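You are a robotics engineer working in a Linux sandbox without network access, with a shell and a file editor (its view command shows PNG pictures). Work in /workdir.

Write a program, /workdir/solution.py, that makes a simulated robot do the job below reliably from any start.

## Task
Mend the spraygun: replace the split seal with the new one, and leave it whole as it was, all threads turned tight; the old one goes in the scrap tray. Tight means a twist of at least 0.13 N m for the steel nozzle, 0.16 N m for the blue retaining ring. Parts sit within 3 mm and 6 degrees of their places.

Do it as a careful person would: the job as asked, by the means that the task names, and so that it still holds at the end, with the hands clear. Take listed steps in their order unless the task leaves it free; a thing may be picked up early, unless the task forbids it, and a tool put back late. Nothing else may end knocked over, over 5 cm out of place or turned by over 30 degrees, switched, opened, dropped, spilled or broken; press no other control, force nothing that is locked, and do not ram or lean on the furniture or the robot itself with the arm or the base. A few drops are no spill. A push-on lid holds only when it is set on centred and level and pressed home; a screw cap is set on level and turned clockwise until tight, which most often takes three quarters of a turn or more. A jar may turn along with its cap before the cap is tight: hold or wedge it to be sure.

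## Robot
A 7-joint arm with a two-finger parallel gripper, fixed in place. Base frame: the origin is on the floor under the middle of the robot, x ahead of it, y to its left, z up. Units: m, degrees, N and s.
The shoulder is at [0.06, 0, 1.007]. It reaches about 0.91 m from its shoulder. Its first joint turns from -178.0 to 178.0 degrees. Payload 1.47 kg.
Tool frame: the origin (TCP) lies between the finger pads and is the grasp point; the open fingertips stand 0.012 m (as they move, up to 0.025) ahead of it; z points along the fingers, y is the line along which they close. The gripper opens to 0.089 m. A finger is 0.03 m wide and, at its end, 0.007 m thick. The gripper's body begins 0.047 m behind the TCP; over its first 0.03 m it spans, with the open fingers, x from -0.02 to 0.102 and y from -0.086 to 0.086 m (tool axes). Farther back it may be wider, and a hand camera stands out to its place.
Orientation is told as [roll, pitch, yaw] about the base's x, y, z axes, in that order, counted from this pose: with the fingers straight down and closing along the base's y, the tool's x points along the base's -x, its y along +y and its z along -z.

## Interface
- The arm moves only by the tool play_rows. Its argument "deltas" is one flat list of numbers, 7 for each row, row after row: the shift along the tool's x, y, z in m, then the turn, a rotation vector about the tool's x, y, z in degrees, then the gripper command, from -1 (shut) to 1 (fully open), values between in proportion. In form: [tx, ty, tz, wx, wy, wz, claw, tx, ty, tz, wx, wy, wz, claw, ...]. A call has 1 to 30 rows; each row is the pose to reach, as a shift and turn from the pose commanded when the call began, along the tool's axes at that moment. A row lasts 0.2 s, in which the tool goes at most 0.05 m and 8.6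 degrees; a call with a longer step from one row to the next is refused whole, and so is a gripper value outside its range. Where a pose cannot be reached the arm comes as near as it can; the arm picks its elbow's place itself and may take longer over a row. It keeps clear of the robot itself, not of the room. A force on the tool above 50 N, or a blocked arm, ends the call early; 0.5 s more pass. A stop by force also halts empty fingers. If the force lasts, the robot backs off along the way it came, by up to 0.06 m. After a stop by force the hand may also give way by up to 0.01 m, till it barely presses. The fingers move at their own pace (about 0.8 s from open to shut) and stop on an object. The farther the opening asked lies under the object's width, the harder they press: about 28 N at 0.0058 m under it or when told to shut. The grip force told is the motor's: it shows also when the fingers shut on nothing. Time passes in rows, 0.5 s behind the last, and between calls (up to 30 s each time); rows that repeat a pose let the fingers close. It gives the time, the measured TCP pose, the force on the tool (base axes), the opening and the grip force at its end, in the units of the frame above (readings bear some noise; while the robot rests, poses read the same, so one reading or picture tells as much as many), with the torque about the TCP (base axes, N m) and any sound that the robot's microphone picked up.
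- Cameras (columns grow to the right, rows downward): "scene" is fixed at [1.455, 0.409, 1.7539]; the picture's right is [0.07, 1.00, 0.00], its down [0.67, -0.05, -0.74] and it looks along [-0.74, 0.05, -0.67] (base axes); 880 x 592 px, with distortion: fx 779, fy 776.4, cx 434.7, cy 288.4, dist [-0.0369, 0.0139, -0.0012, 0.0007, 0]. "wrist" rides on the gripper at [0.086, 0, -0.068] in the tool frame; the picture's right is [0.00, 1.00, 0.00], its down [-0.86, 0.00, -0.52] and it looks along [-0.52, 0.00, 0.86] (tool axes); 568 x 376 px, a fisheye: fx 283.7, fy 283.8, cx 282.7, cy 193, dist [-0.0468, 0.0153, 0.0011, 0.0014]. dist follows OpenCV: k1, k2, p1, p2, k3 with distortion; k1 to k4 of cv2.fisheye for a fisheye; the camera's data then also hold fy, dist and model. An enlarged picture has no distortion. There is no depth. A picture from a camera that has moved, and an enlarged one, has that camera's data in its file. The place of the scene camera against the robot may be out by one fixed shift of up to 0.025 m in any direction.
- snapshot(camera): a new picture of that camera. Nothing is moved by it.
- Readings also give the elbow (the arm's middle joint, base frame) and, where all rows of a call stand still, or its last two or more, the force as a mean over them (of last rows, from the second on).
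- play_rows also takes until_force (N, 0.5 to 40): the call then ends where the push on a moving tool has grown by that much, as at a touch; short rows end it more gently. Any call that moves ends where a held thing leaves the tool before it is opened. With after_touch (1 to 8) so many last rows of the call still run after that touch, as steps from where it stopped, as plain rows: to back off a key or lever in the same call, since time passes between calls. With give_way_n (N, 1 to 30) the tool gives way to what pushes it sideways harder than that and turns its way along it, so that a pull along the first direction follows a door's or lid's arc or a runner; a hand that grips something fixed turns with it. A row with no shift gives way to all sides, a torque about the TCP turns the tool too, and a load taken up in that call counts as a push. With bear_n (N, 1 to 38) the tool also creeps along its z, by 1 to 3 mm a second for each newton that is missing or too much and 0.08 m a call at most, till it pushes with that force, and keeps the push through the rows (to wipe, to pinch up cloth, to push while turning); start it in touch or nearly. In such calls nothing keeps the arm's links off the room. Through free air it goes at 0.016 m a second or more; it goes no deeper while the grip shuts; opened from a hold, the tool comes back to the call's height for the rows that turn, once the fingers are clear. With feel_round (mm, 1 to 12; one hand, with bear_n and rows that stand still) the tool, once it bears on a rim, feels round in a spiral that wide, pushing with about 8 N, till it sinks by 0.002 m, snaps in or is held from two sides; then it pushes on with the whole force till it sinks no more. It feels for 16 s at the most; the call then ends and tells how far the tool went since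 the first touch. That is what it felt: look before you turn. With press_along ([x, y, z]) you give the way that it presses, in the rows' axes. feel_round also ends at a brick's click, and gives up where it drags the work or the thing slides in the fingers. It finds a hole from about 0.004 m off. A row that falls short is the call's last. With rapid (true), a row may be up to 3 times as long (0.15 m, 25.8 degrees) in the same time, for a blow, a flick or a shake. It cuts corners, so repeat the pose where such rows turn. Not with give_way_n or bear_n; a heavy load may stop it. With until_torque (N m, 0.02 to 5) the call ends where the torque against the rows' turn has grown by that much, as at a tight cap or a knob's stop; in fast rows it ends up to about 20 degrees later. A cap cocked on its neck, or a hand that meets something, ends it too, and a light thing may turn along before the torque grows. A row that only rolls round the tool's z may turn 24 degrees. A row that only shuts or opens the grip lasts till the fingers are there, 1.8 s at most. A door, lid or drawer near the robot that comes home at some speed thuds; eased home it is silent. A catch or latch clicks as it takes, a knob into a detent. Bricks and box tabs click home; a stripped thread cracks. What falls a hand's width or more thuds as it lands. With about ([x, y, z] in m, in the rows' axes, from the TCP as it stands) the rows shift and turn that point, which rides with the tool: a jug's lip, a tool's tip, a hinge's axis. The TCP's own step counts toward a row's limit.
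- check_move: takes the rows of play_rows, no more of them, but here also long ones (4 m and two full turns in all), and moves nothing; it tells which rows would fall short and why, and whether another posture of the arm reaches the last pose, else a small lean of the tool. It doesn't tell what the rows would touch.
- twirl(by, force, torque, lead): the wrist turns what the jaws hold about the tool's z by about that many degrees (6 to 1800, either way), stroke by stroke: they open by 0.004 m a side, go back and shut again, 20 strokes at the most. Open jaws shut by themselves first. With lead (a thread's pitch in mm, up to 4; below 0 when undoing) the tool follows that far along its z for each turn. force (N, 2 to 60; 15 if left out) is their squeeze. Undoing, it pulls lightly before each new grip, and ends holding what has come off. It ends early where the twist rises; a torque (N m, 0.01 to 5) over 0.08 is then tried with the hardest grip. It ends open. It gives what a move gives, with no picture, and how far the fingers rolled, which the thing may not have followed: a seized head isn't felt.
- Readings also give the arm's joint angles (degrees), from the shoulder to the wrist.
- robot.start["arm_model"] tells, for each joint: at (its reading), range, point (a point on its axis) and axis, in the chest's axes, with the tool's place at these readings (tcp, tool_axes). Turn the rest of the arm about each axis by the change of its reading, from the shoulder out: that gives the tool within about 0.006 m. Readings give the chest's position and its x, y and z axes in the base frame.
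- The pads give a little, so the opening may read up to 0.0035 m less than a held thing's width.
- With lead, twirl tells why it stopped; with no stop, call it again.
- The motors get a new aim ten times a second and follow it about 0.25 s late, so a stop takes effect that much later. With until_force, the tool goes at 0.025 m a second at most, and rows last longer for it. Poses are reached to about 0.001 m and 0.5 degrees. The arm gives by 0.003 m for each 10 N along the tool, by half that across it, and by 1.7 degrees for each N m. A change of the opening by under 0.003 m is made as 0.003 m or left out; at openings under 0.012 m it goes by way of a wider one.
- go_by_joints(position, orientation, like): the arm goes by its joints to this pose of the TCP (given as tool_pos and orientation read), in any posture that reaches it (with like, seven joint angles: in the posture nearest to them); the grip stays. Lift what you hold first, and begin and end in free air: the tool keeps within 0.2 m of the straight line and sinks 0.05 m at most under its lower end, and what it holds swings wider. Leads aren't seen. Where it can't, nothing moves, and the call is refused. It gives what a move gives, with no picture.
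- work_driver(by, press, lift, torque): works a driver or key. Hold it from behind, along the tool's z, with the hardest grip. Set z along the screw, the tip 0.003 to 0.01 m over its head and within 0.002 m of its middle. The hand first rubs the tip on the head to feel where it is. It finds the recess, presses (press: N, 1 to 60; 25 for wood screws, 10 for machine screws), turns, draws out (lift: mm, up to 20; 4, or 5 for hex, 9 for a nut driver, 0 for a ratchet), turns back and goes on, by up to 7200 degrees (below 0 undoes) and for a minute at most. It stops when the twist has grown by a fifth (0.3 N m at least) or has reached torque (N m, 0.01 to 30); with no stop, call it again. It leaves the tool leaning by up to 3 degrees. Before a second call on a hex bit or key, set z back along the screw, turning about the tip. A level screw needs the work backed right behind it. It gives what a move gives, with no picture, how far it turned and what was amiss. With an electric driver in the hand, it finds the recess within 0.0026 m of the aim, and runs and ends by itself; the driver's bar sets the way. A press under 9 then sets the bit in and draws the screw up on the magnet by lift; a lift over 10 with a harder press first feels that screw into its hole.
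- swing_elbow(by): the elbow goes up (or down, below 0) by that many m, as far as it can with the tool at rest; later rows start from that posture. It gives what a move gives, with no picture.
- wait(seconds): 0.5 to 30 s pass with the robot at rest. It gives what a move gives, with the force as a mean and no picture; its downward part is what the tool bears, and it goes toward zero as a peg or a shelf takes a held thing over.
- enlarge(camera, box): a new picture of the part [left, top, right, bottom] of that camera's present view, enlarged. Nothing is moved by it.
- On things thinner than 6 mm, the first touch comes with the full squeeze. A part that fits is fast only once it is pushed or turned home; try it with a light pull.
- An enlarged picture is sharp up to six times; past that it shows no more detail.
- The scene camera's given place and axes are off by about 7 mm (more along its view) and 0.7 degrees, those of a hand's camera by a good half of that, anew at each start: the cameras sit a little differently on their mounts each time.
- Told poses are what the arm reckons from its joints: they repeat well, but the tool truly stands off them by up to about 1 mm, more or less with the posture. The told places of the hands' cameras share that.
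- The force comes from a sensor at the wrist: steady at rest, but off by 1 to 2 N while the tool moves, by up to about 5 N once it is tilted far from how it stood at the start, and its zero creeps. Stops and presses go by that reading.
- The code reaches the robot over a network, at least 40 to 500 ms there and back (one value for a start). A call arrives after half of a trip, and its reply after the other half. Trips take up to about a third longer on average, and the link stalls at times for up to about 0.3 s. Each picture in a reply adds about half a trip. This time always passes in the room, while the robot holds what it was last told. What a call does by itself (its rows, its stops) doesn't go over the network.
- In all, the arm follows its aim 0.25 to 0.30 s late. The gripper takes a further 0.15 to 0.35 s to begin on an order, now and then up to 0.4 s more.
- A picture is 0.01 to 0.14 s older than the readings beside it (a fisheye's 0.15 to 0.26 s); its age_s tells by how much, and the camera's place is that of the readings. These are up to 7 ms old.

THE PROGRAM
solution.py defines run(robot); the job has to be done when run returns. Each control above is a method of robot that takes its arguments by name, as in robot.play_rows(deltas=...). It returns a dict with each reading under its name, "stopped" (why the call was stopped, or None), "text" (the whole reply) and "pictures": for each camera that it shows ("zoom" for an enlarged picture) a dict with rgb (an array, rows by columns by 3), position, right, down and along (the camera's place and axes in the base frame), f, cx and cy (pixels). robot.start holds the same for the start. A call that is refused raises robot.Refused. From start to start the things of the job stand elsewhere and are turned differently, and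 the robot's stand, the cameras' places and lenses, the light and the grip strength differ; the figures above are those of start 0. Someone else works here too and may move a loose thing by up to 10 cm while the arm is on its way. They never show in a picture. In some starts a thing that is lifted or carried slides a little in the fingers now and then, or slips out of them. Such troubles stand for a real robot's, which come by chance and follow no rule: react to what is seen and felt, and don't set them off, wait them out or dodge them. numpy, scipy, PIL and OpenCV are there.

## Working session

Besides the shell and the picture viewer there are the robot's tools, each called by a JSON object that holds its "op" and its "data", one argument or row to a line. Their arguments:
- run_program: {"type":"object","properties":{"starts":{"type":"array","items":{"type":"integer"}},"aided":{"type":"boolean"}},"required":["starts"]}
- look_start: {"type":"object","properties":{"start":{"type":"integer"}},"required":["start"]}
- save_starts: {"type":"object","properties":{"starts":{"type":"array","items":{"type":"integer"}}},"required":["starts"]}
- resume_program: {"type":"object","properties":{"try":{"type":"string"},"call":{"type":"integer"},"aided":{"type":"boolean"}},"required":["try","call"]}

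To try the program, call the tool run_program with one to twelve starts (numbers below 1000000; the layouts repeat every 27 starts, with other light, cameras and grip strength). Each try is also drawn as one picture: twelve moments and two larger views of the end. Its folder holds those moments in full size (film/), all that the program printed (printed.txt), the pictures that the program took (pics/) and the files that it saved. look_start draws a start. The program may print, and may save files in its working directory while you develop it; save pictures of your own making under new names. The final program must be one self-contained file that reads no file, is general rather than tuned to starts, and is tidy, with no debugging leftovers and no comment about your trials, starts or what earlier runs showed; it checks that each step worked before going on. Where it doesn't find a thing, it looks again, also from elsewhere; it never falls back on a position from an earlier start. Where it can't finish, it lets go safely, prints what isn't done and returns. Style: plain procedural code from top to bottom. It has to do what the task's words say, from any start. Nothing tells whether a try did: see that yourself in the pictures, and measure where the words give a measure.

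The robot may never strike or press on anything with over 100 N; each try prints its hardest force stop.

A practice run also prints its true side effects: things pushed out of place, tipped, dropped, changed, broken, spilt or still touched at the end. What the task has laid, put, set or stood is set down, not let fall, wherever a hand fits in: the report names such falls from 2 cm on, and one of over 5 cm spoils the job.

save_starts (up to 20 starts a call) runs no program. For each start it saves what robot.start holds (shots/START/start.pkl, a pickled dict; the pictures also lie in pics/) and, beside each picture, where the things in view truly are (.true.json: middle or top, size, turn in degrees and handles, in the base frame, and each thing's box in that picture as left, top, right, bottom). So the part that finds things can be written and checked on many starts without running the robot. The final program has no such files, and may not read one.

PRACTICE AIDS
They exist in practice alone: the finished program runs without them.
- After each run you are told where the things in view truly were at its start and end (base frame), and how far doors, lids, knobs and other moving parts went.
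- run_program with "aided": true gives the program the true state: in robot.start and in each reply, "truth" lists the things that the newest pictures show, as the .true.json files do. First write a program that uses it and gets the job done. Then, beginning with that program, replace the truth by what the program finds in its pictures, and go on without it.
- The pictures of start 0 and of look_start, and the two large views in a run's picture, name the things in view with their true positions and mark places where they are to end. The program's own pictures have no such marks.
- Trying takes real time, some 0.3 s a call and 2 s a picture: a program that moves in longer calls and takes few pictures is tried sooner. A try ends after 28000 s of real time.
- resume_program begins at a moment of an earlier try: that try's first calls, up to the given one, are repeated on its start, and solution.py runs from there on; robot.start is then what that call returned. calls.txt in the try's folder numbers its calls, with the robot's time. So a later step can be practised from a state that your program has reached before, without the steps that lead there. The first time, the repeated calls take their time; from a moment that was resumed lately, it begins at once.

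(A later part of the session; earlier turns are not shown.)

```bash
cd /workdir; mkdir -p v; cat > mont.py <<'E'
import sys, cv2, numpy as np
def mont(files, out, cols=3, w=None, labels=None):
    ims=[cv2.imread(f) if isinstance(f,str) else f for f in files]
    if w is None: w=ims[0].shape[1]
    h=int(w*ims[0].shape[0]/ims[0].shape[1])
    ims=[cv2.resize(i,(w,h),interpolation=cv2.INTER_AREA if i.shape[1]>w else cv2.INTER_CUBIC) for i in ims]
    for k,i in enumerate(ims):
        l=labels[k] if labels else (files[k][-28:] if isinstance(files[k],str) else str(k))
        cv2.putText(i,l,(3,14),0,0.45,(0,0,0),3);cv2.putText(i,l,(3,14),0,0.45,(0,255,255),1)
    while len(ims)%cols: ims.append(np.zeros_like(ims[0]))
    cv2.imwrite(out,np.vstack([np.hstack(ims[r:r+cols]) for r in range(0,len(ims),cols)]))
if __name__=='__main__':
    mont(sys.argv[4:],sys.argv[1],int(sys.argv[2]),int(sys.argv[3]))
E
python3 mont.py v/a.png 3 620 $(for i in 1 2 3 4 5 6 7 8 9; do echo shots/$i/pics/000_scene.png; done)
python3 mont.py v/b.png 3 620 $(for i in 10 11 12 13 14 15 16 17 18; do echo shots/$i/pics/000_scene.png; done)
python3 mont.py v/c.png 3 620 $(for i in 19 20 21 22 23 24 25 26 0; do echo shots/$i/pics/000_scene.png; done)
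python3 -c "
import pickle
for i in range(27):
    s=pickle.load(open(f'shots/{i}/start.pkl','rb'))
    p=s['pictures']
    print(i,s['tool_pos'],s['orientation'],s['chest position'],s['opening'],s['joint angles'],[ (c,q['rgb'].shape[:2],q['f'],q['model'],q['position'].round(3).tolist()) for c,q in p.items()])
"
```

```text
0 [0.3684, 0.133, 1.1465] [0.0, -0.1, 0.0] [0.0, 0.0, 1.007] 0.0888 [71.1, -32.0, -31.8, 110.9, -16.4, 96.7, -138.6] [('scene', (592, 880), 779.0, 'radial', [1.455, 0.409, 1.754]), ('wrist', (376, 568), 283.7, 'fisheye', [0.282, 0.133, 1.214])]
1 [0.3784, -0.0005, 1.1834] [-0.1, 0.2, 0.0] [-0.0, -0.0, 1.0069] 0.0889 [88.5, -51.8, -40.9, 102.1, -35.2, 117.0, -137.4] [('scene', (592, 880), 597.7, 'radial', [1.085, -0.567, 1.397]), ('wrist', (376, 568), 283.7, 'fisheye', [0.292, -0.001, 1.251])]
2 [0.007, 0.364, 1.1951] [0.0, 0.0, 0.0] [-0.0001, 0.0001, 1.0071] 0.0888 [97.8, -16.1, 0.4, 95.5, 0.1, 100.6, -81.9] [('scene', (592, 880), 571.3, 'radial', [1.112, 0.259, 1.388]), ('wrist', (376, 568), 283.7, 'fisheye', [-0.08, 0.363, 1.263])]
3 [0.4797, 0.2333, 1.1185] [0.0, 0.0, 0.0] [-0.0001, 0.0, 1.0069] 0.0889 [20.6, 1.4, 8.6, 90.5, -0.2, 88.2, -150.8] [('scene', (592, 880), 680.8, 'radial', [-0.544, 0.383, 1.303]), ('wrist', (376, 568), 283.7, 'fisheye', [0.394, 0.233, 1.186])]
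4 [0.2086, 0.3327, 1.1166] [0.0, 0.0, 0.0] [-0.0002, 0.0001, 1.0069] 0.0887 [65.2, -21.1, 0.6, 113.3, 0.2, 87.8, -114.3] [('scene', (592, 880), 560.3, 'radial', [1.169, 0.216, 1.426]), ('wrist', (376, 568), 283.7, 'fisheye', [0.121, 0.333, 1.185])]
5 [-0.0376, 0.4242, 1.1186] [0.0, 0.0, 0.0] [0.0, -0.0, 1.007] 0.0888 [101.7, -7.5, 1.1, 100.2, 0.2, 87.3, -77.2] [('scene', (592, 880), 779.0, 'radial', [0.372, -0.705, 1.754]), ('wrist', (376, 568), 283.7, 'fisheye', [-0.124, 0.424, 1.187])]
6 [-0.0845, 0.356, 1.1672] [0.0, 0.0, 0.0] [0.0002, 0.0001, 1.007] 0.0888 [111.5, -15.0, 0.5, 99.4, 0.1, 95.6, -68.0] [('scene', (592, 880), 762.7, 'radial', [1.32, 0.166, 1.606]), ('wrist', (376, 568), 283.7, 'fisheye', [-0.17, 0.356, 1.235])]
7 [-0.0055, 0.392, 1.1962] [0.1, 0.0, 0.0] [0.0, 0.0, 1.0071] 0.0889 [97.5, -10.5, 1.7, 90.0, 0.3, 100.4, -80.7] [('scene', (592, 880), 749.6, 'radial', [0.302, 1.063, 1.524]), ('wrist', (376, 568), 283.7, 'fisheye', [-0.093, 0.392, 1.264])]
8 [0.2911, 0.2445, 1.2137] [0.0, 0.0, 0.0] [0.0001, -0.0001, 1.007] 0.0888 [45.2, -20.2, 1.0, 95.8, 0.4, 104.4, -133.8] [('scene', (592, 880), 779.0, 'radial', [1.276, 0.376, 2.219]), ('wrist', (376, 568), 283.7, 'fisheye', [0.204, 0.245, 1.281])]
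9 [0.3704, 0.3848, 1.1069] [0.0, 0.0, 0.0] [-0.0, -0.0, 1.007] 0.0889 [49.3, 3.8, 1.8, 89.5, -0.1, 86.7, -128.8] [('scene', (592, 880), 779.0, 'radial', [0.33, 1.236, 1.783]), ('wrist', (376, 568), 283.7, 'fisheye', [0.283, 0.385, 1.175])]
10 [0.3843, 0.371, 1.1137] [0.0, 0.0, -0.1] [0.0, -0.0, 1.007] 0.0889 [47.2, 3.7, 1.7, 88.4, -0.1, 87.9, -131.0] [('scene', (592, 880), 654.5, 'radial', [1.166, -0.587, 1.5]), ('wrist', (376, 568), 283.7, 'fisheye', [0.297, 0.371, 1.182])]
11 [0.297, 0.3547, 1.1632] [-0.1, 0.0, 0.0] [0.0001, 0.0002, 1.007] 0.0888 [55.3, -7.0, 0.9, 92.3, 0.1, 94.9, -123.8] [('scene', (592, 880), 643.0, 'radial', [0.305, -0.407, 1.578]), ('wrist', (376, 568), 283.7, 'fisheye', [0.211, 0.355, 1.231])]
12 [0.3437, 0.3203, 1.1668] [0.0, 0.0, 0.1] [0.0001, 0.0001, 1.0071] 0.0887 [47.4, -6.6, 1.0, 91.2, 0.1, 95.5, -131.7] [('scene', (592, 880), 779.0, 'radial', [0.873, 1.162, 1.834]), ('wrist', (376, 568), 283.7, 'fisheye', [0.258, 0.32, 1.235])]
13 [0.4462, 0.2478, 1.2034] [0.0, 0.0, -0.1] [-0.0, -0.0001, 1.0071] 0.0889 [33.8, 2.8, -1.2, 74.2, 0.1, 103.0, -147.3] [('scene', (592, 880), 604.0, 'radial', [0.33, -0.411, 1.524]), ('wrist', (376, 568), 283.7, 'fisheye', [0.359, 0.248, 1.271])]
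14 [0.278, 0.3958, 1.1929] [0.0, -0.1, -0.1] [0.0, -0.0, 1.007] 0.089 [59.4, 0.2, 1.8, 79.1, -0.1, 100.6, -118.8] [('scene', (592, 880), 541.5, 'radial', [1.026, 0.3, 1.541]), ('wrist', (376, 568), 283.7, 'fisheye', [0.191, 0.396, 1.261])]
15 [0.4555, 0.0823, 1.1775] [0.0, 0.0, 0.0] [0.0, 0.0001, 1.0071] 0.0889 [107.5, -40.2, -57.5, 90.7, -35.3, 109.7, -136.1] [('scene', (592, 880), 779.0, 'radial', [1.02, 0.145, 1.664]), ('wrist', (376, 568), 283.7, 'fisheye', [0.368, 0.082, 1.245])]
16 [0.278, 0.3842, 1.1927] [0.1, -0.1, -0.1] [0.0, -0.0001, 1.0069] 0.0889 [59.0, -1.9, 1.4, 81.6, 0.0, 100.2, -119.5] [('scene', (592, 880), 779.0, 'radial', [1.797, -0.016, 1.753]), ('wrist', (376, 568), 283.7, 'fisheye', [0.191, 0.384, 1.26])]
17 [-0.0402, 0.3897, 1.2014] [0.0, -0.1, 0.0] [-0.0001, -0.0, 1.0072] 0.0888 [103.8, -9.0, 0.5, 87.7, 0.0, 101.4, -75.6] [('scene', (592, 880), 560.9, 'radial', [0.281, -0.289, 1.558]), ('wrist', (376, 568), 283.7, 'fisheye', [-0.126, 0.389, 1.269])]
18 [0.3578, 0.193, 1.1303] [0.0, 0.0, 0.1] [0.0, -0.0001, 1.0072] 0.0888 [57.2, -24.0, -18.1, 112.0, -7.3, 90.9, -139.6] [('scene', (592, 880), 538.0, 'radial', [1.085, 0.249, 1.466]), ('wrist', (376, 568), 283.7, 'fisheye', [0.271, 0.193, 1.198])]
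19 [0.3893, -0.039, 1.1724] [0.0, 0.0, -0.1] [-0.0, 0.0002, 1.0071] 0.0889 [-81.5, -42.4, 41.7, 104.3, 28.1, 107.7, 141.3] [('scene', (592, 880), 667.2, 'radial', [0.153, 0.645, 1.56]), ('wrist', (376, 568), 283.7, 'fisheye', [0.302, -0.039, 1.24])]
20 [0.3627, 0.2479, 1.1154] [0.1, -0.1, 0.2] [-0.0, -0.0001, 1.0069] 0.0887 [41.8, -16.2, -2.0, 109.3, -0.6, 86.8, -140.4] [('scene', (592, 880), 779.0, 'radial', [-0.686, 0.544, 2.146]), ('wrist', (376, 568), 283.7, 'fisheye', [0.276, 0.247, 1.183])]
21 [0.4205, 0.1789, 1.1646] [0.0, 0.0, 0.0] [-0.0001, 0.0001, 1.0071] 0.0888 [79.0, -16.9, -42.1, 96.3, -11.3, 96.3, -143.1] [('scene', (592, 880), 779.0, 'radial', [-0.575, 0.537, 1.734]), ('wrist', (376, 568), 283.7, 'fisheye', [0.335, 0.179, 1.232])]
22 [0.2971, 0.1201, 1.1808] [0.2, 0.2, 0.4] [0.0, -0.0, 1.007] 0.0888 [61.4, -38.9, -18.8, 112.1, -11.8, 104.9, -136.8] [('scene', (592, 880), 528.1, 'radial', [1.119, 0.309, 1.481]), ('wrist', (376, 568), 283.7, 'fisheye', [0.21, 0.12, 1.249])]
23 [0.3718, 0.3295, 1.1792] [0.0, 0.1, 0.1] [0.0, -0.0001, 1.007] 0.0888 [44.5, -0.5, 2.0, 82.3, 0.1, 98.3, -133.5] [('scene', (592, 880), 779.0, 'radial', [0.189, 1.391, 2.148]), ('wrist', (376, 568), 283.7, 'fisheye', [0.285, 0.329, 1.247])]
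24 [-0.0408, 0.463, 1.1751] [0.0, 0.0, 0.1] [0.0, 0.0, 1.007] 0.0889 [99.9, 3.4, 2.5, 78.4, -0.1, 98.2, -77.7] [('scene', (592, 880), 540.3, 'radial', [1.003, 0.348, 1.67]), ('wrist', (376, 568), 283.7, 'fisheye', [-0.127, 0.463, 1.243])]
25 [0.0123, 0.3915, 1.1895] [0.0, 0.0, 0.0] [-0.0001, 0.0001, 1.0071] 0.0888 [96.1, -11.5, 0.7, 92.2, 0.2, 99.3, -83.1] [('scene', (592, 880), 591.4, 'radial', [1.227, 0.168, 1.408]), ('wrist', (376, 568), 283.7, 'fisheye', [-0.075, 0.391, 1.257])]
26 [0.475, 0.2438, 1.1359] [0.0, 0.0, 0.0] [-0.0, 0.0001, 1.0072] 0.0888 [20.5, 2.4, 10.3, 86.3, -0.4, 91.3, -149.2] [('scene', (592, 880), 555.0, 'radial', [-0.199, 1.383, 1.588]), ('wrist', (376, 568), 283.7, 'fisheye', [0.388, 0.244, 1.204])]
```

View /workdir/v/a.png

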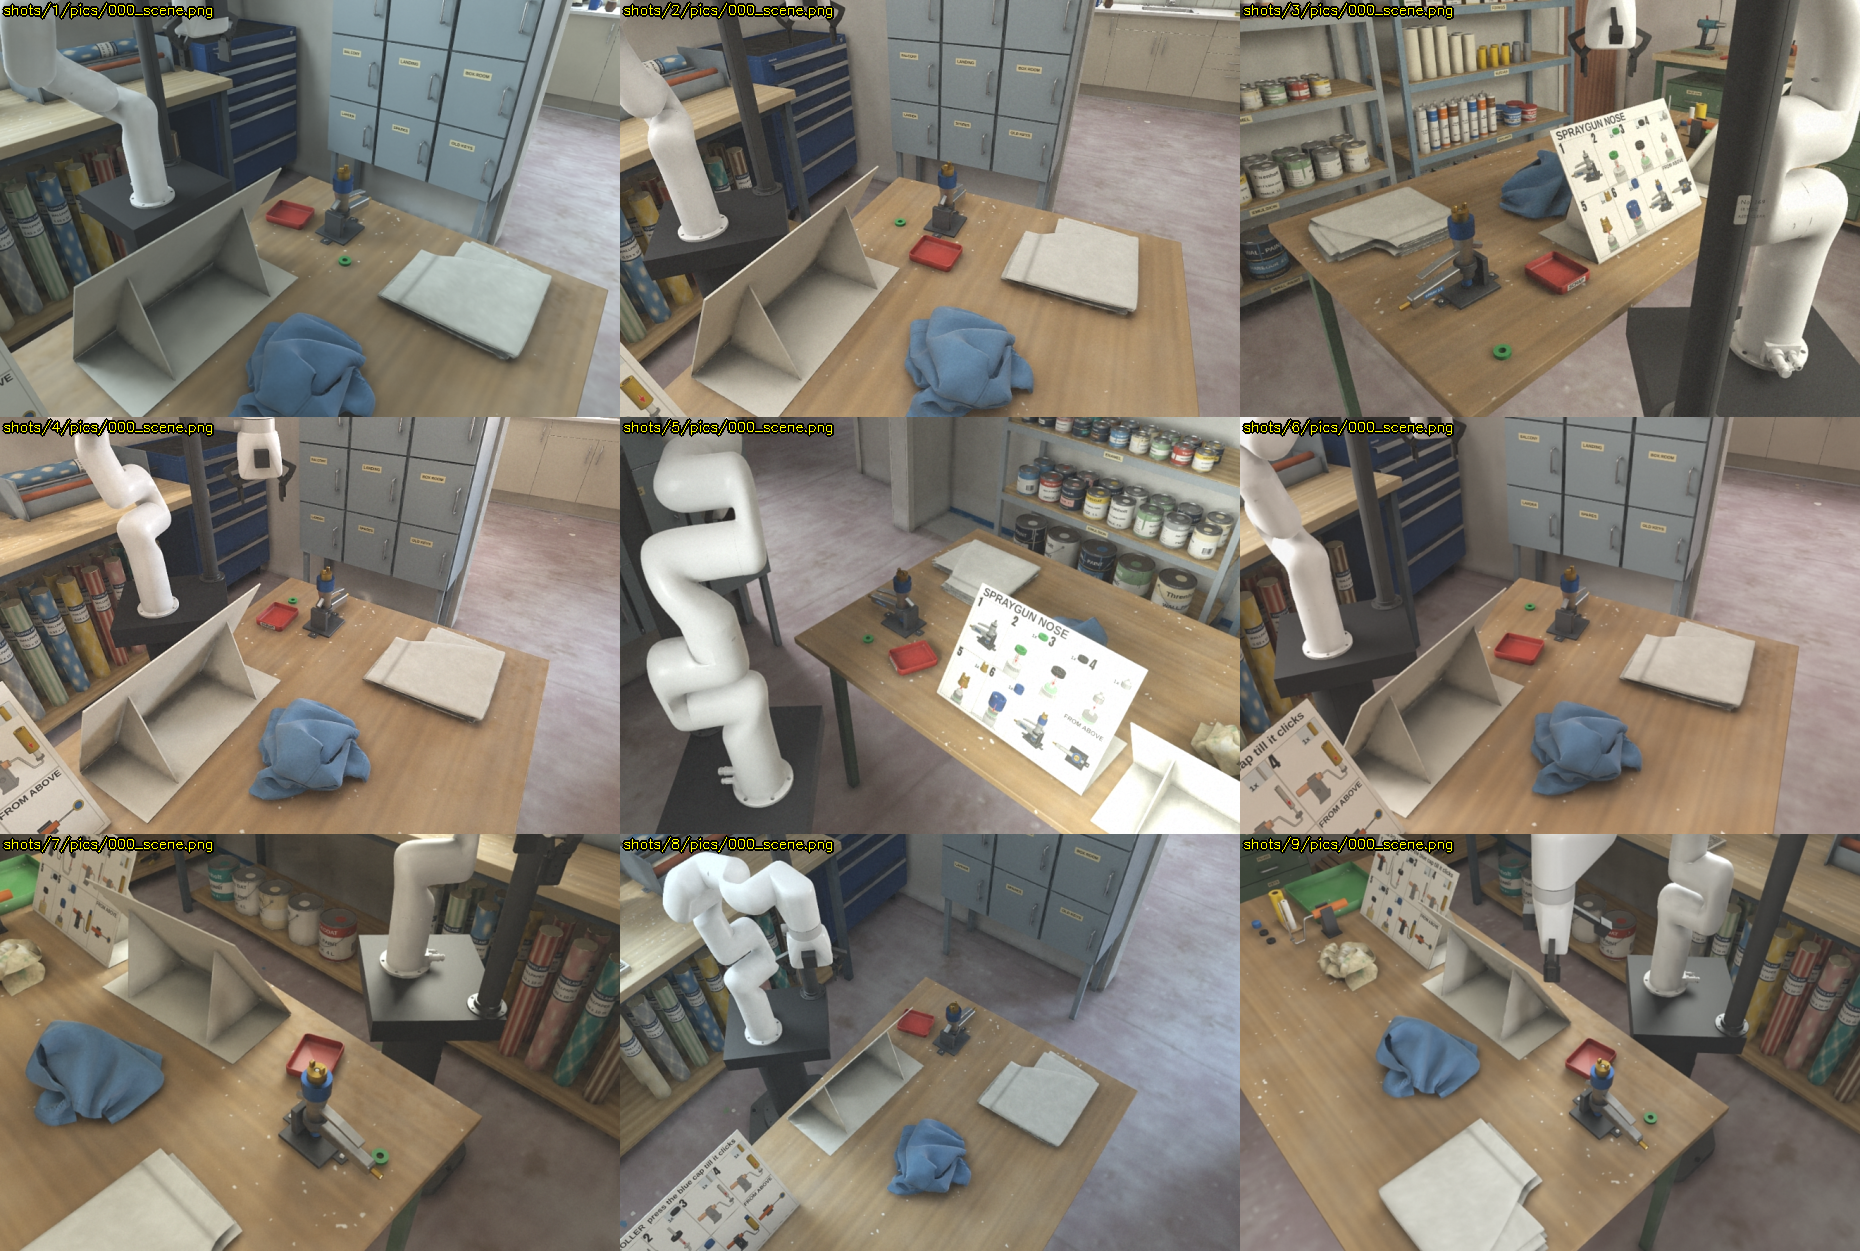

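View /workdir/v/b.png

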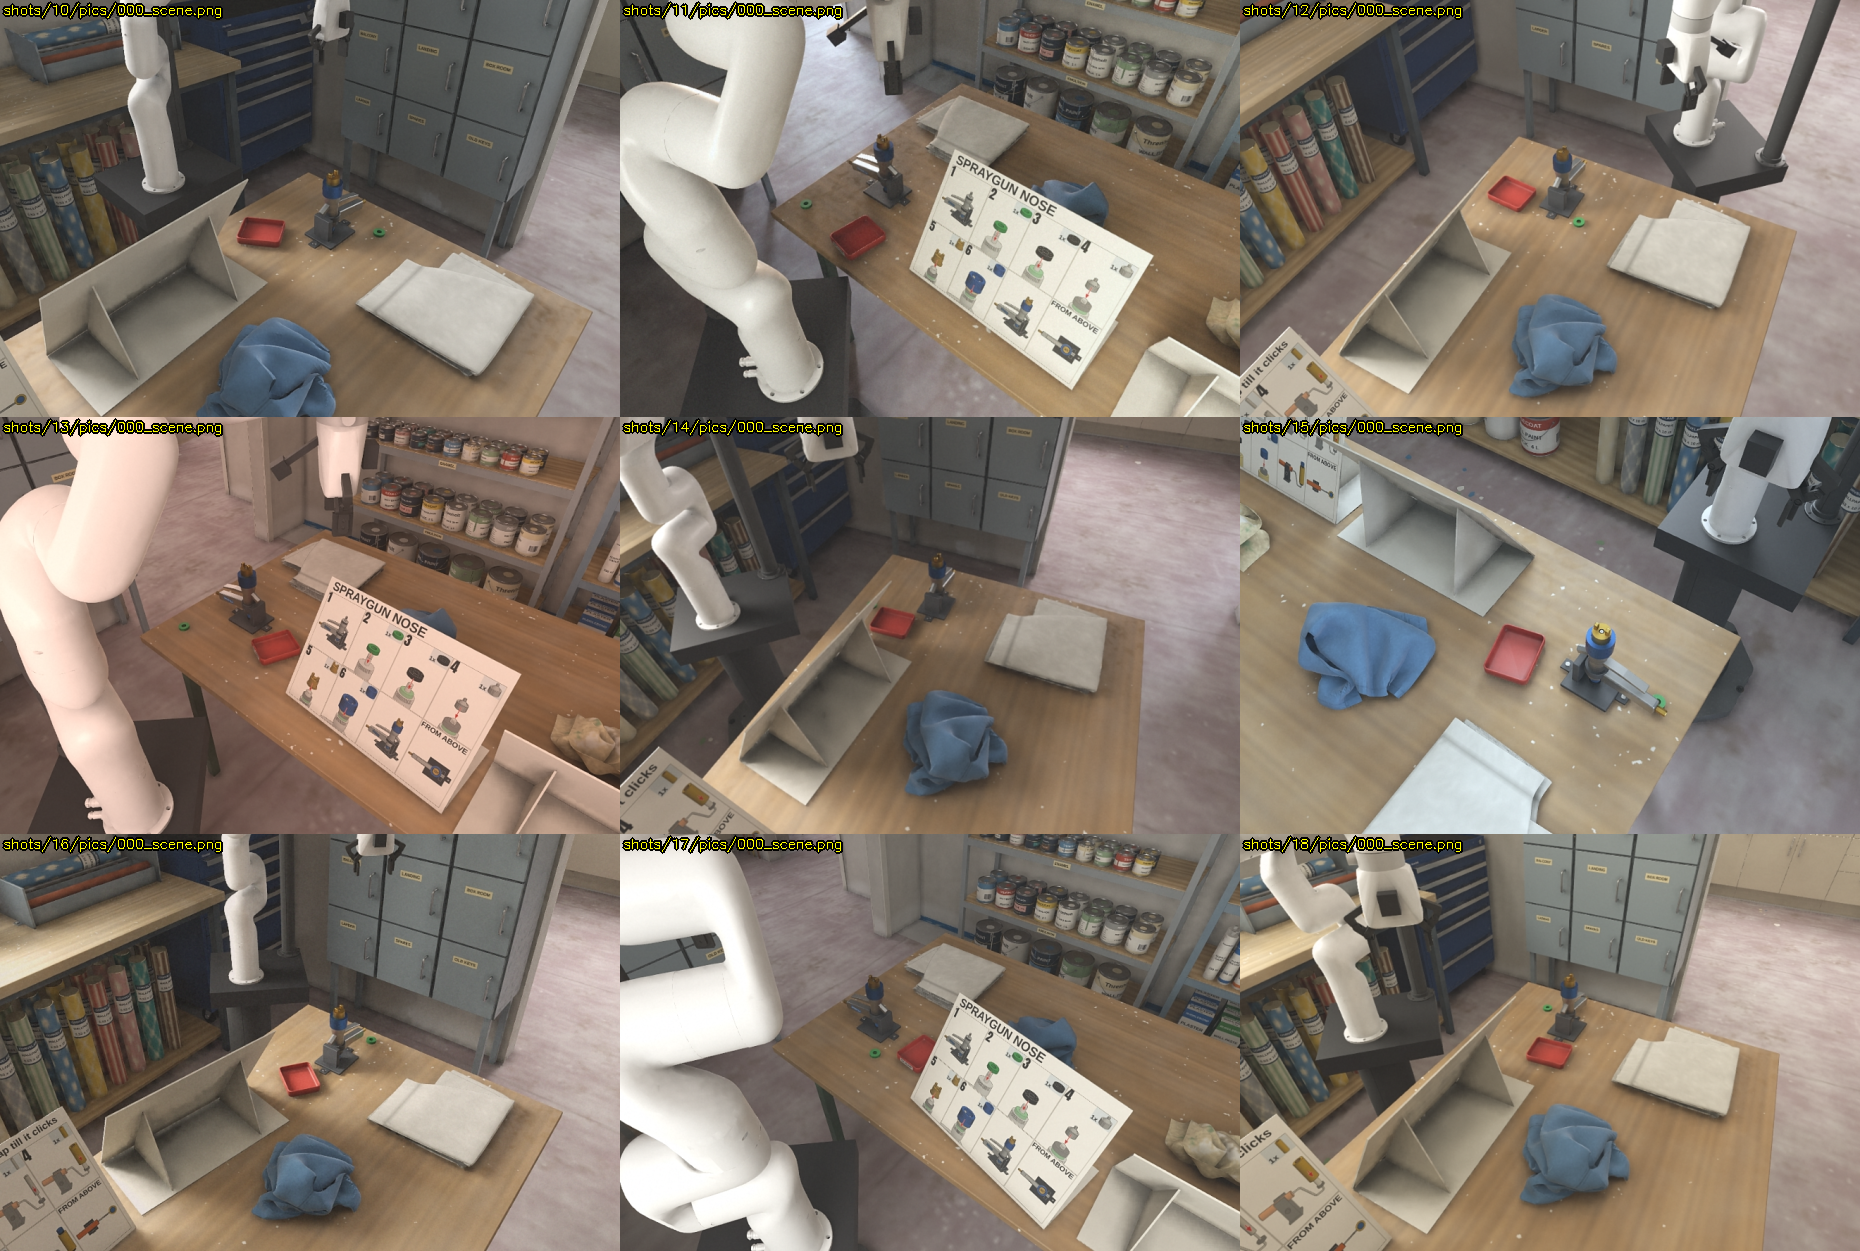

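View /workdir/v/c.png

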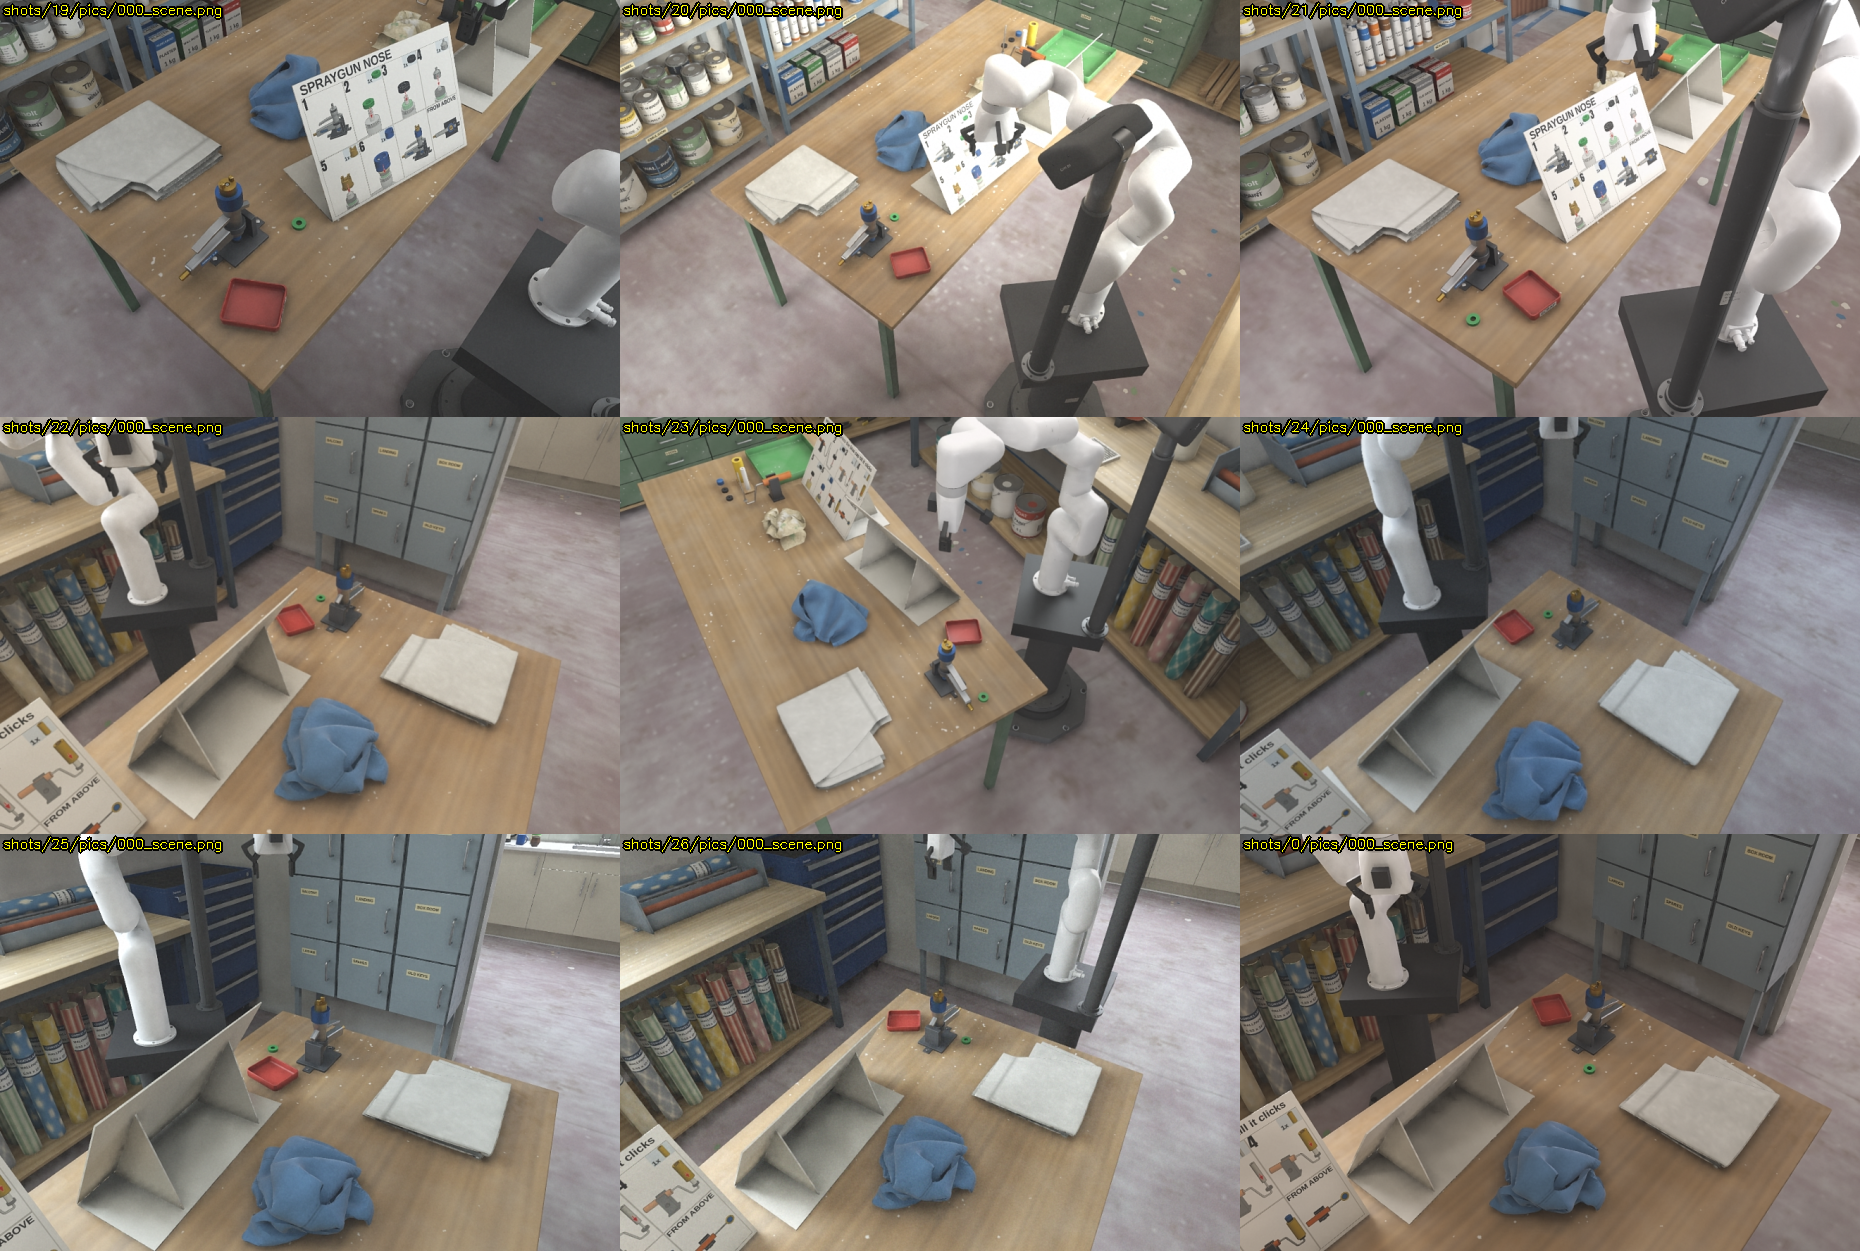

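```bash
cd /workdir; cat > solution.py <<'E'
import numpy as np
def run(robot):
    r=robot.enlarge(camera='scene', box=[440,130,690,380])
    print(r['text']); print({k:v for k,v in r['pictures']['zoom'].items() if k!='rgb'}, r['pictures']['zoom']['rgb'].shape)
    r=robot.enlarge(camera='scene', box=[220,270,400,450])
    print({k:v for k,v in r['pictures']['zoom'].items() if k!='rgb'}, r['pictures']['zoom']['rgb'].shape)
    r=robot.enlarge(camera='scene', box=[280,280,350,350])
    print({k:v for k,v in r['pictures']['zoom'].items() if k!='rgb'}, r['pictures']['zoom']['rgb'].shape)
    r=robot.snapshot(camera='wrist')
    print(r['text'], r.keys())
    r=robot.play_rows(deltas=[0,0,-0.01,0,0,0,1])
    print(r['text'], r.keys(), r['pictures'].keys())
    print(r.get('truth'))
    r=robot.check_move(deltas=[0,0,-0.01,0,0,0,1])
    print(r)
    print([a for a in dir(robot)])
E
```

```text
(no output)
```

{"op": "run_program", "data": {
  "starts": [3],
  "aided": true
}}

```text
start 3: the program ran to its end; ended at 1 s after 6 calls; force stops 0; side effects: none; picture: runs/003_start3/film.png
truly, at the start (base frame, m): new seal middle [0.046, 0.44, 0.744], turned 45.0 degrees; brass air cap middle [0.226, 0.523, 0.911], turned -45.0 degrees; blue retaining ring middle [0.226, 0.523, 0.883], turned -45.0 degrees; scrap tray top [0.269, 0.345, 0.744], turned -47.0 degrees; leaflet middle [0.524, 0.169, 0.873], turned -46.0 degrees; blue shorts middle [0.66, 0.37, 0.773], its own corners (two of the hem, then the upper outer ends) [[0.701, 0.4, 0.741], [0.605, 0.481, 0.742], [0.535, 0.407, 0.741], [0.589, 0.314, 0.741]], the middle of its top edge [0.589, 0.4, 0.741], 18% lying open; scrap tray middle [0.269, 0.345, 0.751], turned -47.0 degrees
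truly, at the end (base frame, m): new seal middle [0.046, 0.44, 0.744], turned 45.0 degrees; brass air cap middle [0.226, 0.523, 0.911], turned -45.0 degrees; steel nozzle middle [0.226, 0.523, 0.905], turned -45.0 degrees; blue retaining ring middle [0.226, 0.523, 0.883], turned -45.0 degrees; scrap tray top [0.269, 0.345, 0.744], turned -47.0 degrees; leaflet middle [0.524, 0.169, 0.873], turned -46.0 degrees; blue shorts middle [0.66, 0.37, 0.773], its own corners (two of the hem, then the upper outer ends) [[0.701, 0.4, 0.741], [0.605, 0.481, 0.742], [0.535, 0.407, 0.741], [0.589, 0.314, 0.741]], the middle of its top edge [0.589, 0.4, 0.741], 18% lying open
5], 'size': [0.023, 0.023, 0.024], 'yaw': -45.0, 'tilt': 0, 'foot_top_z': [0.893, 0.916]}, {'name': 'blue retaining ring', 'centre': [0.226, 0.523, 0.883], 'size': [0.049, 0.049, 0.033], 'yaw': -45.0, 'tilt': 0, 'foot_top_z': [0.867, 0.9]}, {'name': 'scrap tray', 'top': [0.269, 0.345, 0.744], 'size': [0.08, 0.1], 'yaw': -47.0}, {'name': 'leaflet', 'centre': [0.524, 0.169, 0.873], 'size': [0.42, 0.193, 0.265], 'yaw': -46.0, 'tilt': 0, 'foot_top_z': [0.74, 1.005]}, {'name': 'blue shorts', 'centre': [0.66, 0.37, 0.773], 'corners': [[0.722, 0.256, 0.741], [0.744, 0.471, 0.742], [0.595, 0.492, 0.742], [0.533, 0.325, 0.748]], 'top_z': 0.863, 'own_corners': [[0.701, 0.4, 0.741], [0.605, 0.481, 0.742], [0.535, 0.407, 0.741], [0.589, 0.314, 0.741]], 'lies_open': 0.18, 'neck': [0.589, 0.4, 0.741]}]
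{'stopped': None, 'text': 'every row is in reach', 'every row is in reach': '', 'truth': [{'name': 'new seal', 'centre': [0.046, 0.44, 0.744], 'size': [0.03, 0.03, 0.008], 'yaw': 45.0, 'tilt': 0, 'foot_top_z': [0.74, 0.748]}, {'name': 'brass air cap', 'centre': [0.226, 0.523, 0.911], 'size': [0.038, 0.038, 0.036], 'yaw': -45.0, 'tilt': 0, 'foot_top_z': [0.893, 0.929]}, {'name': 'steel nozzle', 'centre': [0.226, 0.523, 0.905], 'size': [0.023, 0.023, 0.024], 'yaw': -45.0, 'tilt': 0, 'foot_top_z': [0.893, 0.916]}, {'name': 'blue retaining ring', 'centre': [0.226, 0.523, 0.883], 'size': [0.049, 0.049, 0.033], 'yaw': -45.0, 'tilt': 0, 'foot_top_z': [0.867, 0.9]}, {'name': 'scrap tray', 'top': [0.269, 0.345, 0.744], 'size': [0.08, 0.1], 'yaw': -47.0}, {'name': 'leaflet', 'centre': [0.524, 0.169, 0.873], 'size': [0.42, 0.193, 0.265], 'yaw': -46.0, 'tilt': 0, 'foot_top_z': [0.74, 1.005]}, {'name': 'blue shorts', 'centre': [0.66, 0.37, 0.773], 'corners': [[0.722, 0.256, 0.741], [0.744, 0.471, 0.742], [0.595, 0.492, 0.742], [0.533, 0.325, 0.748]], 'top_z': 0.863, 'own_corners': [[0.701, 0.4, 0.741], [0.605, 0.481, 0.742], [0.535, 0.407, 0.741], [0.589, 0.314, 0.741]], 'lies_open': 0.18, 'neck': [0.589, 0.4, 0.741]}], 'pictures': {}}
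['Refused', '__class__', '__delattr__', '__dict__', '__dir__', '__doc__', '__eq__', '__firstlineno__', '__format__', '__ge__', '__getattr__', '__getattribute__', '__getstate__', '__gt__', '__hash__', '__init__', '__init_subclass__', '__le__', '__lt__', '__module__', '__ne__', '__new__', '__reduce__', '__reduce_ex__', '__repr__', '__setattr__', '__sizeof__', '__static_attributes__', '__str__', '__subclasshook__', '__weakref__', '_answer', '_n', 'start']
```

```bash
cd /workdir; ls -R runs/003_start3; cut -c1-700 runs/003_start3/printed.txt | head -60; cat runs/003_start3/calls.txt | cut -c1-300
```

```text
runs/003_start3:
calls.txt
film
film.png
pics
printed.txt
solution.py

runs/003_start3/film:
00_0s.png
01_0s.png
02_0s.png
03_0s.png
04_0s.png
05_0s.png
06_1s.png
07_1s.png
08_1s.png
09_1s.png
10_1s.png
11_1s.png

runs/003_start3/pics:
000_scene.json
000_scene.png
000_wrist.json
000_wrist.png
001_zoom.json
001_zoom.png
002_zoom.json
002_zoom.png
003_zoom.json
003_zoom.png
004_wrist.json
004_wrist.png
2.33 times; it has an f, cx and cy of its own
{'position': array([-0.5441,  0.3827,  1.3028]), 'right': array([-0.0015, -1.    ,  0.    ]), 'down': array([-4.230e-01,  6.000e-04, -9.061e-01]), 'along': array([ 0.9061, -0.0014, -0.423 ]), 'f': 1583.8, 'cx': 135.2, 'cy': 371.3, 'age_s': 0.045} (587, 880, 3)
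{'position': array([-0.5441,  0.3827,  1.3028]), 'right': array([-0.0015, -1.    ,  0.    ]), 'down': array([-4.230e-01,  6.000e-04, -9.061e-01]), 'along': array([ 0.9061, -0.0014, -0.423 ]), 'f': 2197.4, 'cx': 844.8, 'cy': 59.5, 'age_s': 0.035} (587, 880, 3)
{'position': array([-0.5441,  0.3827,  1.3028]), 'right': array([-0.0015, -1.    ,  0.    ]), 'down': array([-4.230e-01,  6.000e-04, -9.061e-01]), 'along': array([ 0.9061, -0.0014, -0.423 ]), 'f': 5671.8, 'cx': 1439.2, 'cy': 69.8, 'age_s': 0.025} (587, 880, 3)
taken dict_keys(['stopped', 'text', 'taken', 'truth', 'pictures'])
clock: 1.2
tool_pos: [0.4797, 0.233, 1.1281]
orientation: [0.0, 0.0, 0.0]
force: [-0.2, 0.0, -0.1]
moment: [0.0, -0.02, -0.01]
opening: 0.0889
gripper_force: 0.0
joint angles: [20.6, 1.8, 8.7, 88.4, -0.3, 89.9, -150.8]
elbow: [0.1139, 0.0291, 1.2978]
joints allow a turn about the tool's z of: [320.0, -20.0]
chest position: [-0.0001, 0.0, 1.0069]
chest axes: [[1.0, 0.0, 0.0], [0.0, 1.0, 0.0], [0.0, 0.0, 1.0]] dict_keys(['stopped', 'text', 'clock', 'tool_pos', 'orientation', 'force', 'moment', 'opening', 'gripper_force', 'joint angles', 'elbow', "joints allow a turn about the tool's z of", 'chest position', 'chest axes', 'truth', 'pictures']) dict_keys([])
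[{'name': 'new seal', 'centre': [0.046, 0.44, 0.744], 'size': [0.03, 0.03, 0.008], 'yaw': 45.0, 'tilt': 0, 'foot_top_z': [0.74, 0.748]}, {'name': 'brass air cap', 'centre': [0.226, 0.523, 0.911], 'size': [0.038, 0.038, 0.036], 'yaw': -45.0, 'tilt': 0, 'foot_top_z': [0.893, 0.929]}, {'name': 'steel nozzle', 'centre': [0.226, 0.523, 0.905], 'size': [0.023, 0.023, 0.024], 'yaw': -45.0, 'tilt': 0, 'foot_top_z': [0.893, 0.916]}, {'name': 'blue retaining ring', 'centre': [0.226, 0.523, 0.883], 'size': [0.049, 0.049, 0.033], 'yaw': -45.0, 'tilt': 0, 'foot_top_z': [0.867, 0.9]}, {'name': 'scrap tray', 'top': [0.269, 0.345, 0.744], 'size': [0.08, 0.1], 'yaw': -47.0}, {'name': 'leaflet', 'centre': [0.
{'stopped': None, 'text': 'every row is in reach', 'every row is in reach': '', 'truth': [{'name': 'new seal', 'centre': [0.046, 0.44, 0.744], 'size': [0.03, 0.03, 0.008], 'yaw': 45.0, 'tilt': 0, 'foot_top_z': [0.74, 0.748]}, {'name': 'brass air cap', 'centre': [0.226, 0.523, 0.911], 'size': [0.038, 0.038, 0.036], 'yaw': -45.0, 'tilt': 0, 'foot_top_z': [0.893, 0.929]}, {'name': 'steel nozzle', 'centre': [0.226, 0.523, 0.905], 'size': [0.023, 0.023, 0.024], 'yaw': -45.0, 'tilt': 0, 'foot_top_z': [0.893, 0.916]}, {'name': 'blue retaining ring', 'centre': [0.226, 0.523, 0.883], 'size': [0.049, 0.049, 0.033], 'yaw': -45.0, 'tilt': 0, 'foot_top_z': [0.867, 0.9]}, {'name': 'scrap tray', 'top': [0.
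['Refused', '__class__', '__delattr__', '__dict__', '__dir__', '__doc__', '__eq__', '__firstlineno__', '__format__', '__ge__', '__getattr__', '__getattribute__', '__getstate__', '__gt__', '__hash__', '__init__', '__init_subclass__', '__le__', '__lt__', '__module__', '__ne__', '__new__', '__reduce__', '__reduce_ex__', '__repr__', '__setattr__', '__sizeof__', '__static_attributes__', '__str__', '__subclasshook__', '__weakref__', '_answer', '_n', 'start']
1 0.1 s enlarge
2 0.2 s enlarge
3 0.3 s enlarge
4 0.4 s snapshot
5 1.2 s play_rows
6 1.3 s check_move
```

View /workdir/runs/003_start3/pics/001_zoom.png

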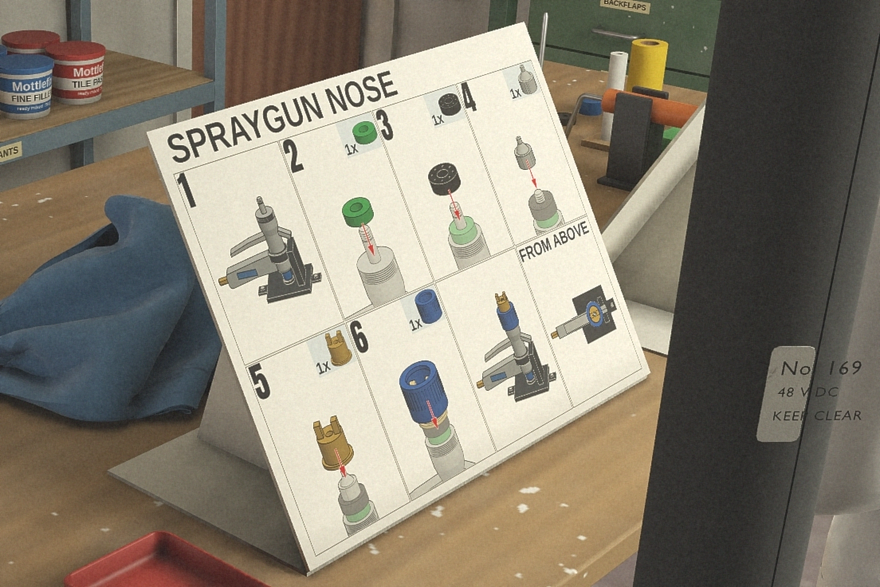

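View /workdir/runs/003_start3/pics/002_zoom.png

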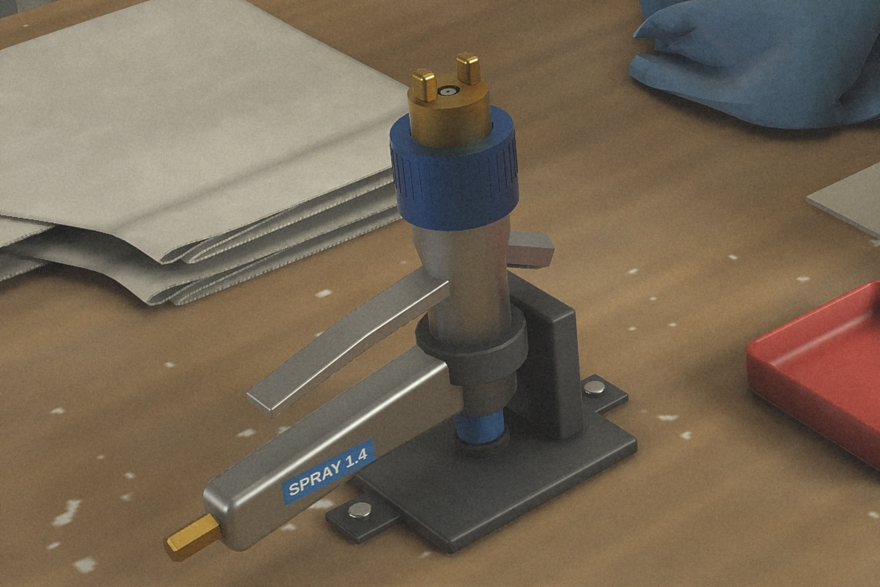

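View /workdir/runs/003_start3/pics/003_zoom.png

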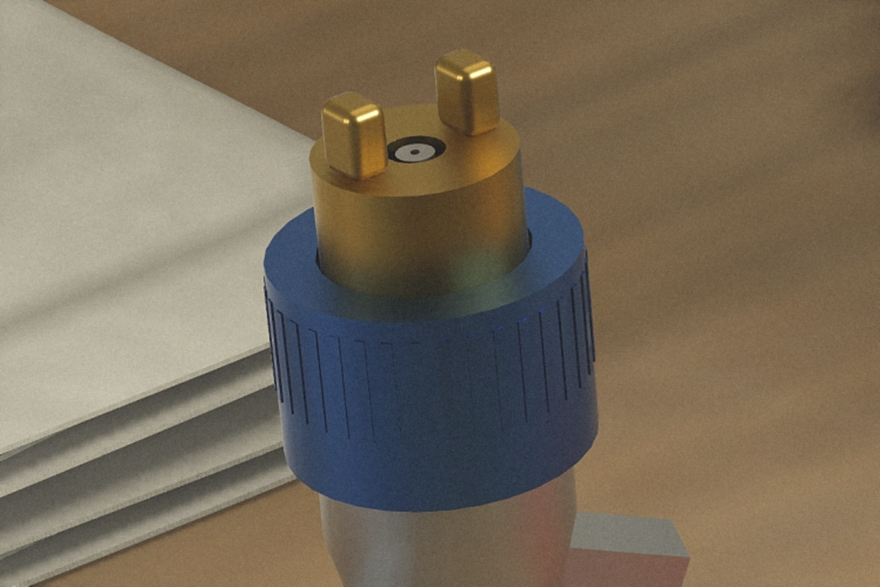

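```bash
cd /workdir; cat > devlib.py <<'E'
import numpy as np, cv2, pickle
from scipy.spatial.transform import Rotation as Rot
DOWN=np.diag([-1.,1,-1])
S={}
def rot_of(r): return Rot.from_euler('xyz',r['orientation'],degrees=True).as_matrix()@DOWN
def Ryaw(yaw,tilt=0): return Rot.from_euler('z',yaw,degrees=True).as_matrix()@DOWN@Rot.from_euler('y',tilt,degrees=True).as_matrix()
def note(r,tag=''):
    if 'tool_pos' in r:
        S['r']=r
        extra=[k for k in r if k not in ('stopped','text','clock','tool_pos','orientation','force','moment','opening','gripper_force','joint angles','elbow',"joints allow a turn about the tool's z of",'chest position','chest axes','truth','pictures')]
        print(f"[{S['robot']._n}] {tag} t={r['clock']} p={r['tool_pos']} o={r['orientation']} F={r['force']} M={r['moment']} w={r['opening']} g={r['gripper_force']} j7={r['joint angles'][6]}", r['stopped'] or '', {k:r[k] for k in extra} if extra else '')
    return r
def init(robot,grip=None):
    S['robot']=robot; S['r']=robot.start
    if 'tool_pos' not in robot.start: note(robot.wait(seconds=0.5))
    S['g']=grip if grip is not None else claw(S['r']['opening'])
def claw(w): return float(np.clip(w/0.089*2-1,-1,1))
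def pos(): return np.array(S['r']['tool_pos'])
def move(p=None,R=None,w=None,step=0.03,astep=7,hold=1,tag='move',**kw):
    r=S['r']; p0=np.array(r['tool_pos']); R0=rot_of(r)
    if p is None: p=p0
    if R is None: R=R0
    if w is not None: S['g']=claw(w)
    d=R0.T@(np.array(p)-p0); v=Rot.from_matrix(R0.T@R).as_rotvec(degrees=True)
    n=int(max(1,np.ceil(np.linalg.norm(d)/step),np.ceil(np.linalg.norm(v)/astep)))
    if n+hold>30:
        move(p0+(np.array(p)-p0)/2,R0@Rot.from_rotvec(v/2,degrees=True).as_matrix(),None,step,astep,0,tag,**kw)
        return move(p,R,None,step,astep,hold,tag,**kw)
    rows=[[*(d*k/n),*(v*k/n),S['g']] for k in range(1,n+1)]
    rows+=[rows[-1]]*hold
    return note(S['robot'].play_rows(deltas=[float(x) for row in rows for x in row],**kw),tag)
def grip(w,n=2):
    S['g']=claw(w)
    return note(S['robot'].play_rows(deltas=[0,0,0,0,0,0,S['g']]*n),'grip')
def truth(r=None,show=True):
    r=r or S['r']
    T={}
    for t in r.get('truth',[]):
        if 'centre' in t: T[t['name']]=t
    if show:
        for n,t in T.items():
            if 'shorts' not in n and n not in('leaflet','scrap tray'): print('   T',n,t['centre'],t.get('size'),t.get('yaw'),t.get('tilt'),t.get('foot_top_z'))
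    return T
def zoom(cam,P,half):
    c=S['robot'].snapshot(camera=cam)['pictures'][cam] if cam=='wrist' else S.setdefault('scene',None) or S['robot'].snapshot(camera=cam)['pictures'][cam]
    if cam=='scene': S['scene']=c
    d=np.array(P)-c['position']; x,y,z=d@c['right'],d@c['down'],d@c['along']
    if cam=='wrist':
        rr=np.hypot(x,y); th=np.arctan2(rr,z); k=c['dist']; td=th*(1+k[0]*th**2+k[1]*th**4+k[2]*th**6+k[3]*th**8)
        u,v=c['cx']+c['f']*td*x/rr,c['cy']+c['f']*td*y/rr
    else: u,v=c['cx']+c['f']*x/z,c['cy']+c['f']*y/z
    h=half*c['f']/np.linalg.norm(d)
    r=S['robot'].enlarge(camera=cam,box=[int(u-1.5*h),int(v-h),int(u+1.5*h),int(v+h)])
    print('zoom',S['robot']._n,cam,r['pictures']['zoom']['f'],r['pictures']['zoom']['rgb'].shape)
    return r
E
cat > mk.sh <<'E'
#!/bin/bash
cat devlib.py - > solution.py
E
chmod +x mk.sh
./mk.sh <<'E'
def run(robot):
    init(robot)
    T=truth(); G=np.array(T['blue retaining ring']['centre'])
    R=Ryaw(-45)
    move([G[0],G[1],1.05],R)
    move([G[0],G[1],0.96],R)
    zoom('wrist',[G[0],G[1],0.9],0.04)
    move([G[0],G[1],0.895],R,w=0.07)
    zoom('wrist',[G[0],G[1],0.9],0.04)
    grip(0.03)
    zoom('scene',[G[0],G[1],0.9],0.05)
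    r=note(robot.twirl(by=-360,force=30,lead=-1.5)); print(r['text'])
    truth(zoom('scene',[G[0],G[1],0.9],0.05))
    r=note(robot.twirl(by=-360,force=30,lead=-1.5)); print(r['text'])
    truth(zoom('scene',[G[0],G[1],0.9],0.05))
E
```

```text
(no output)
```

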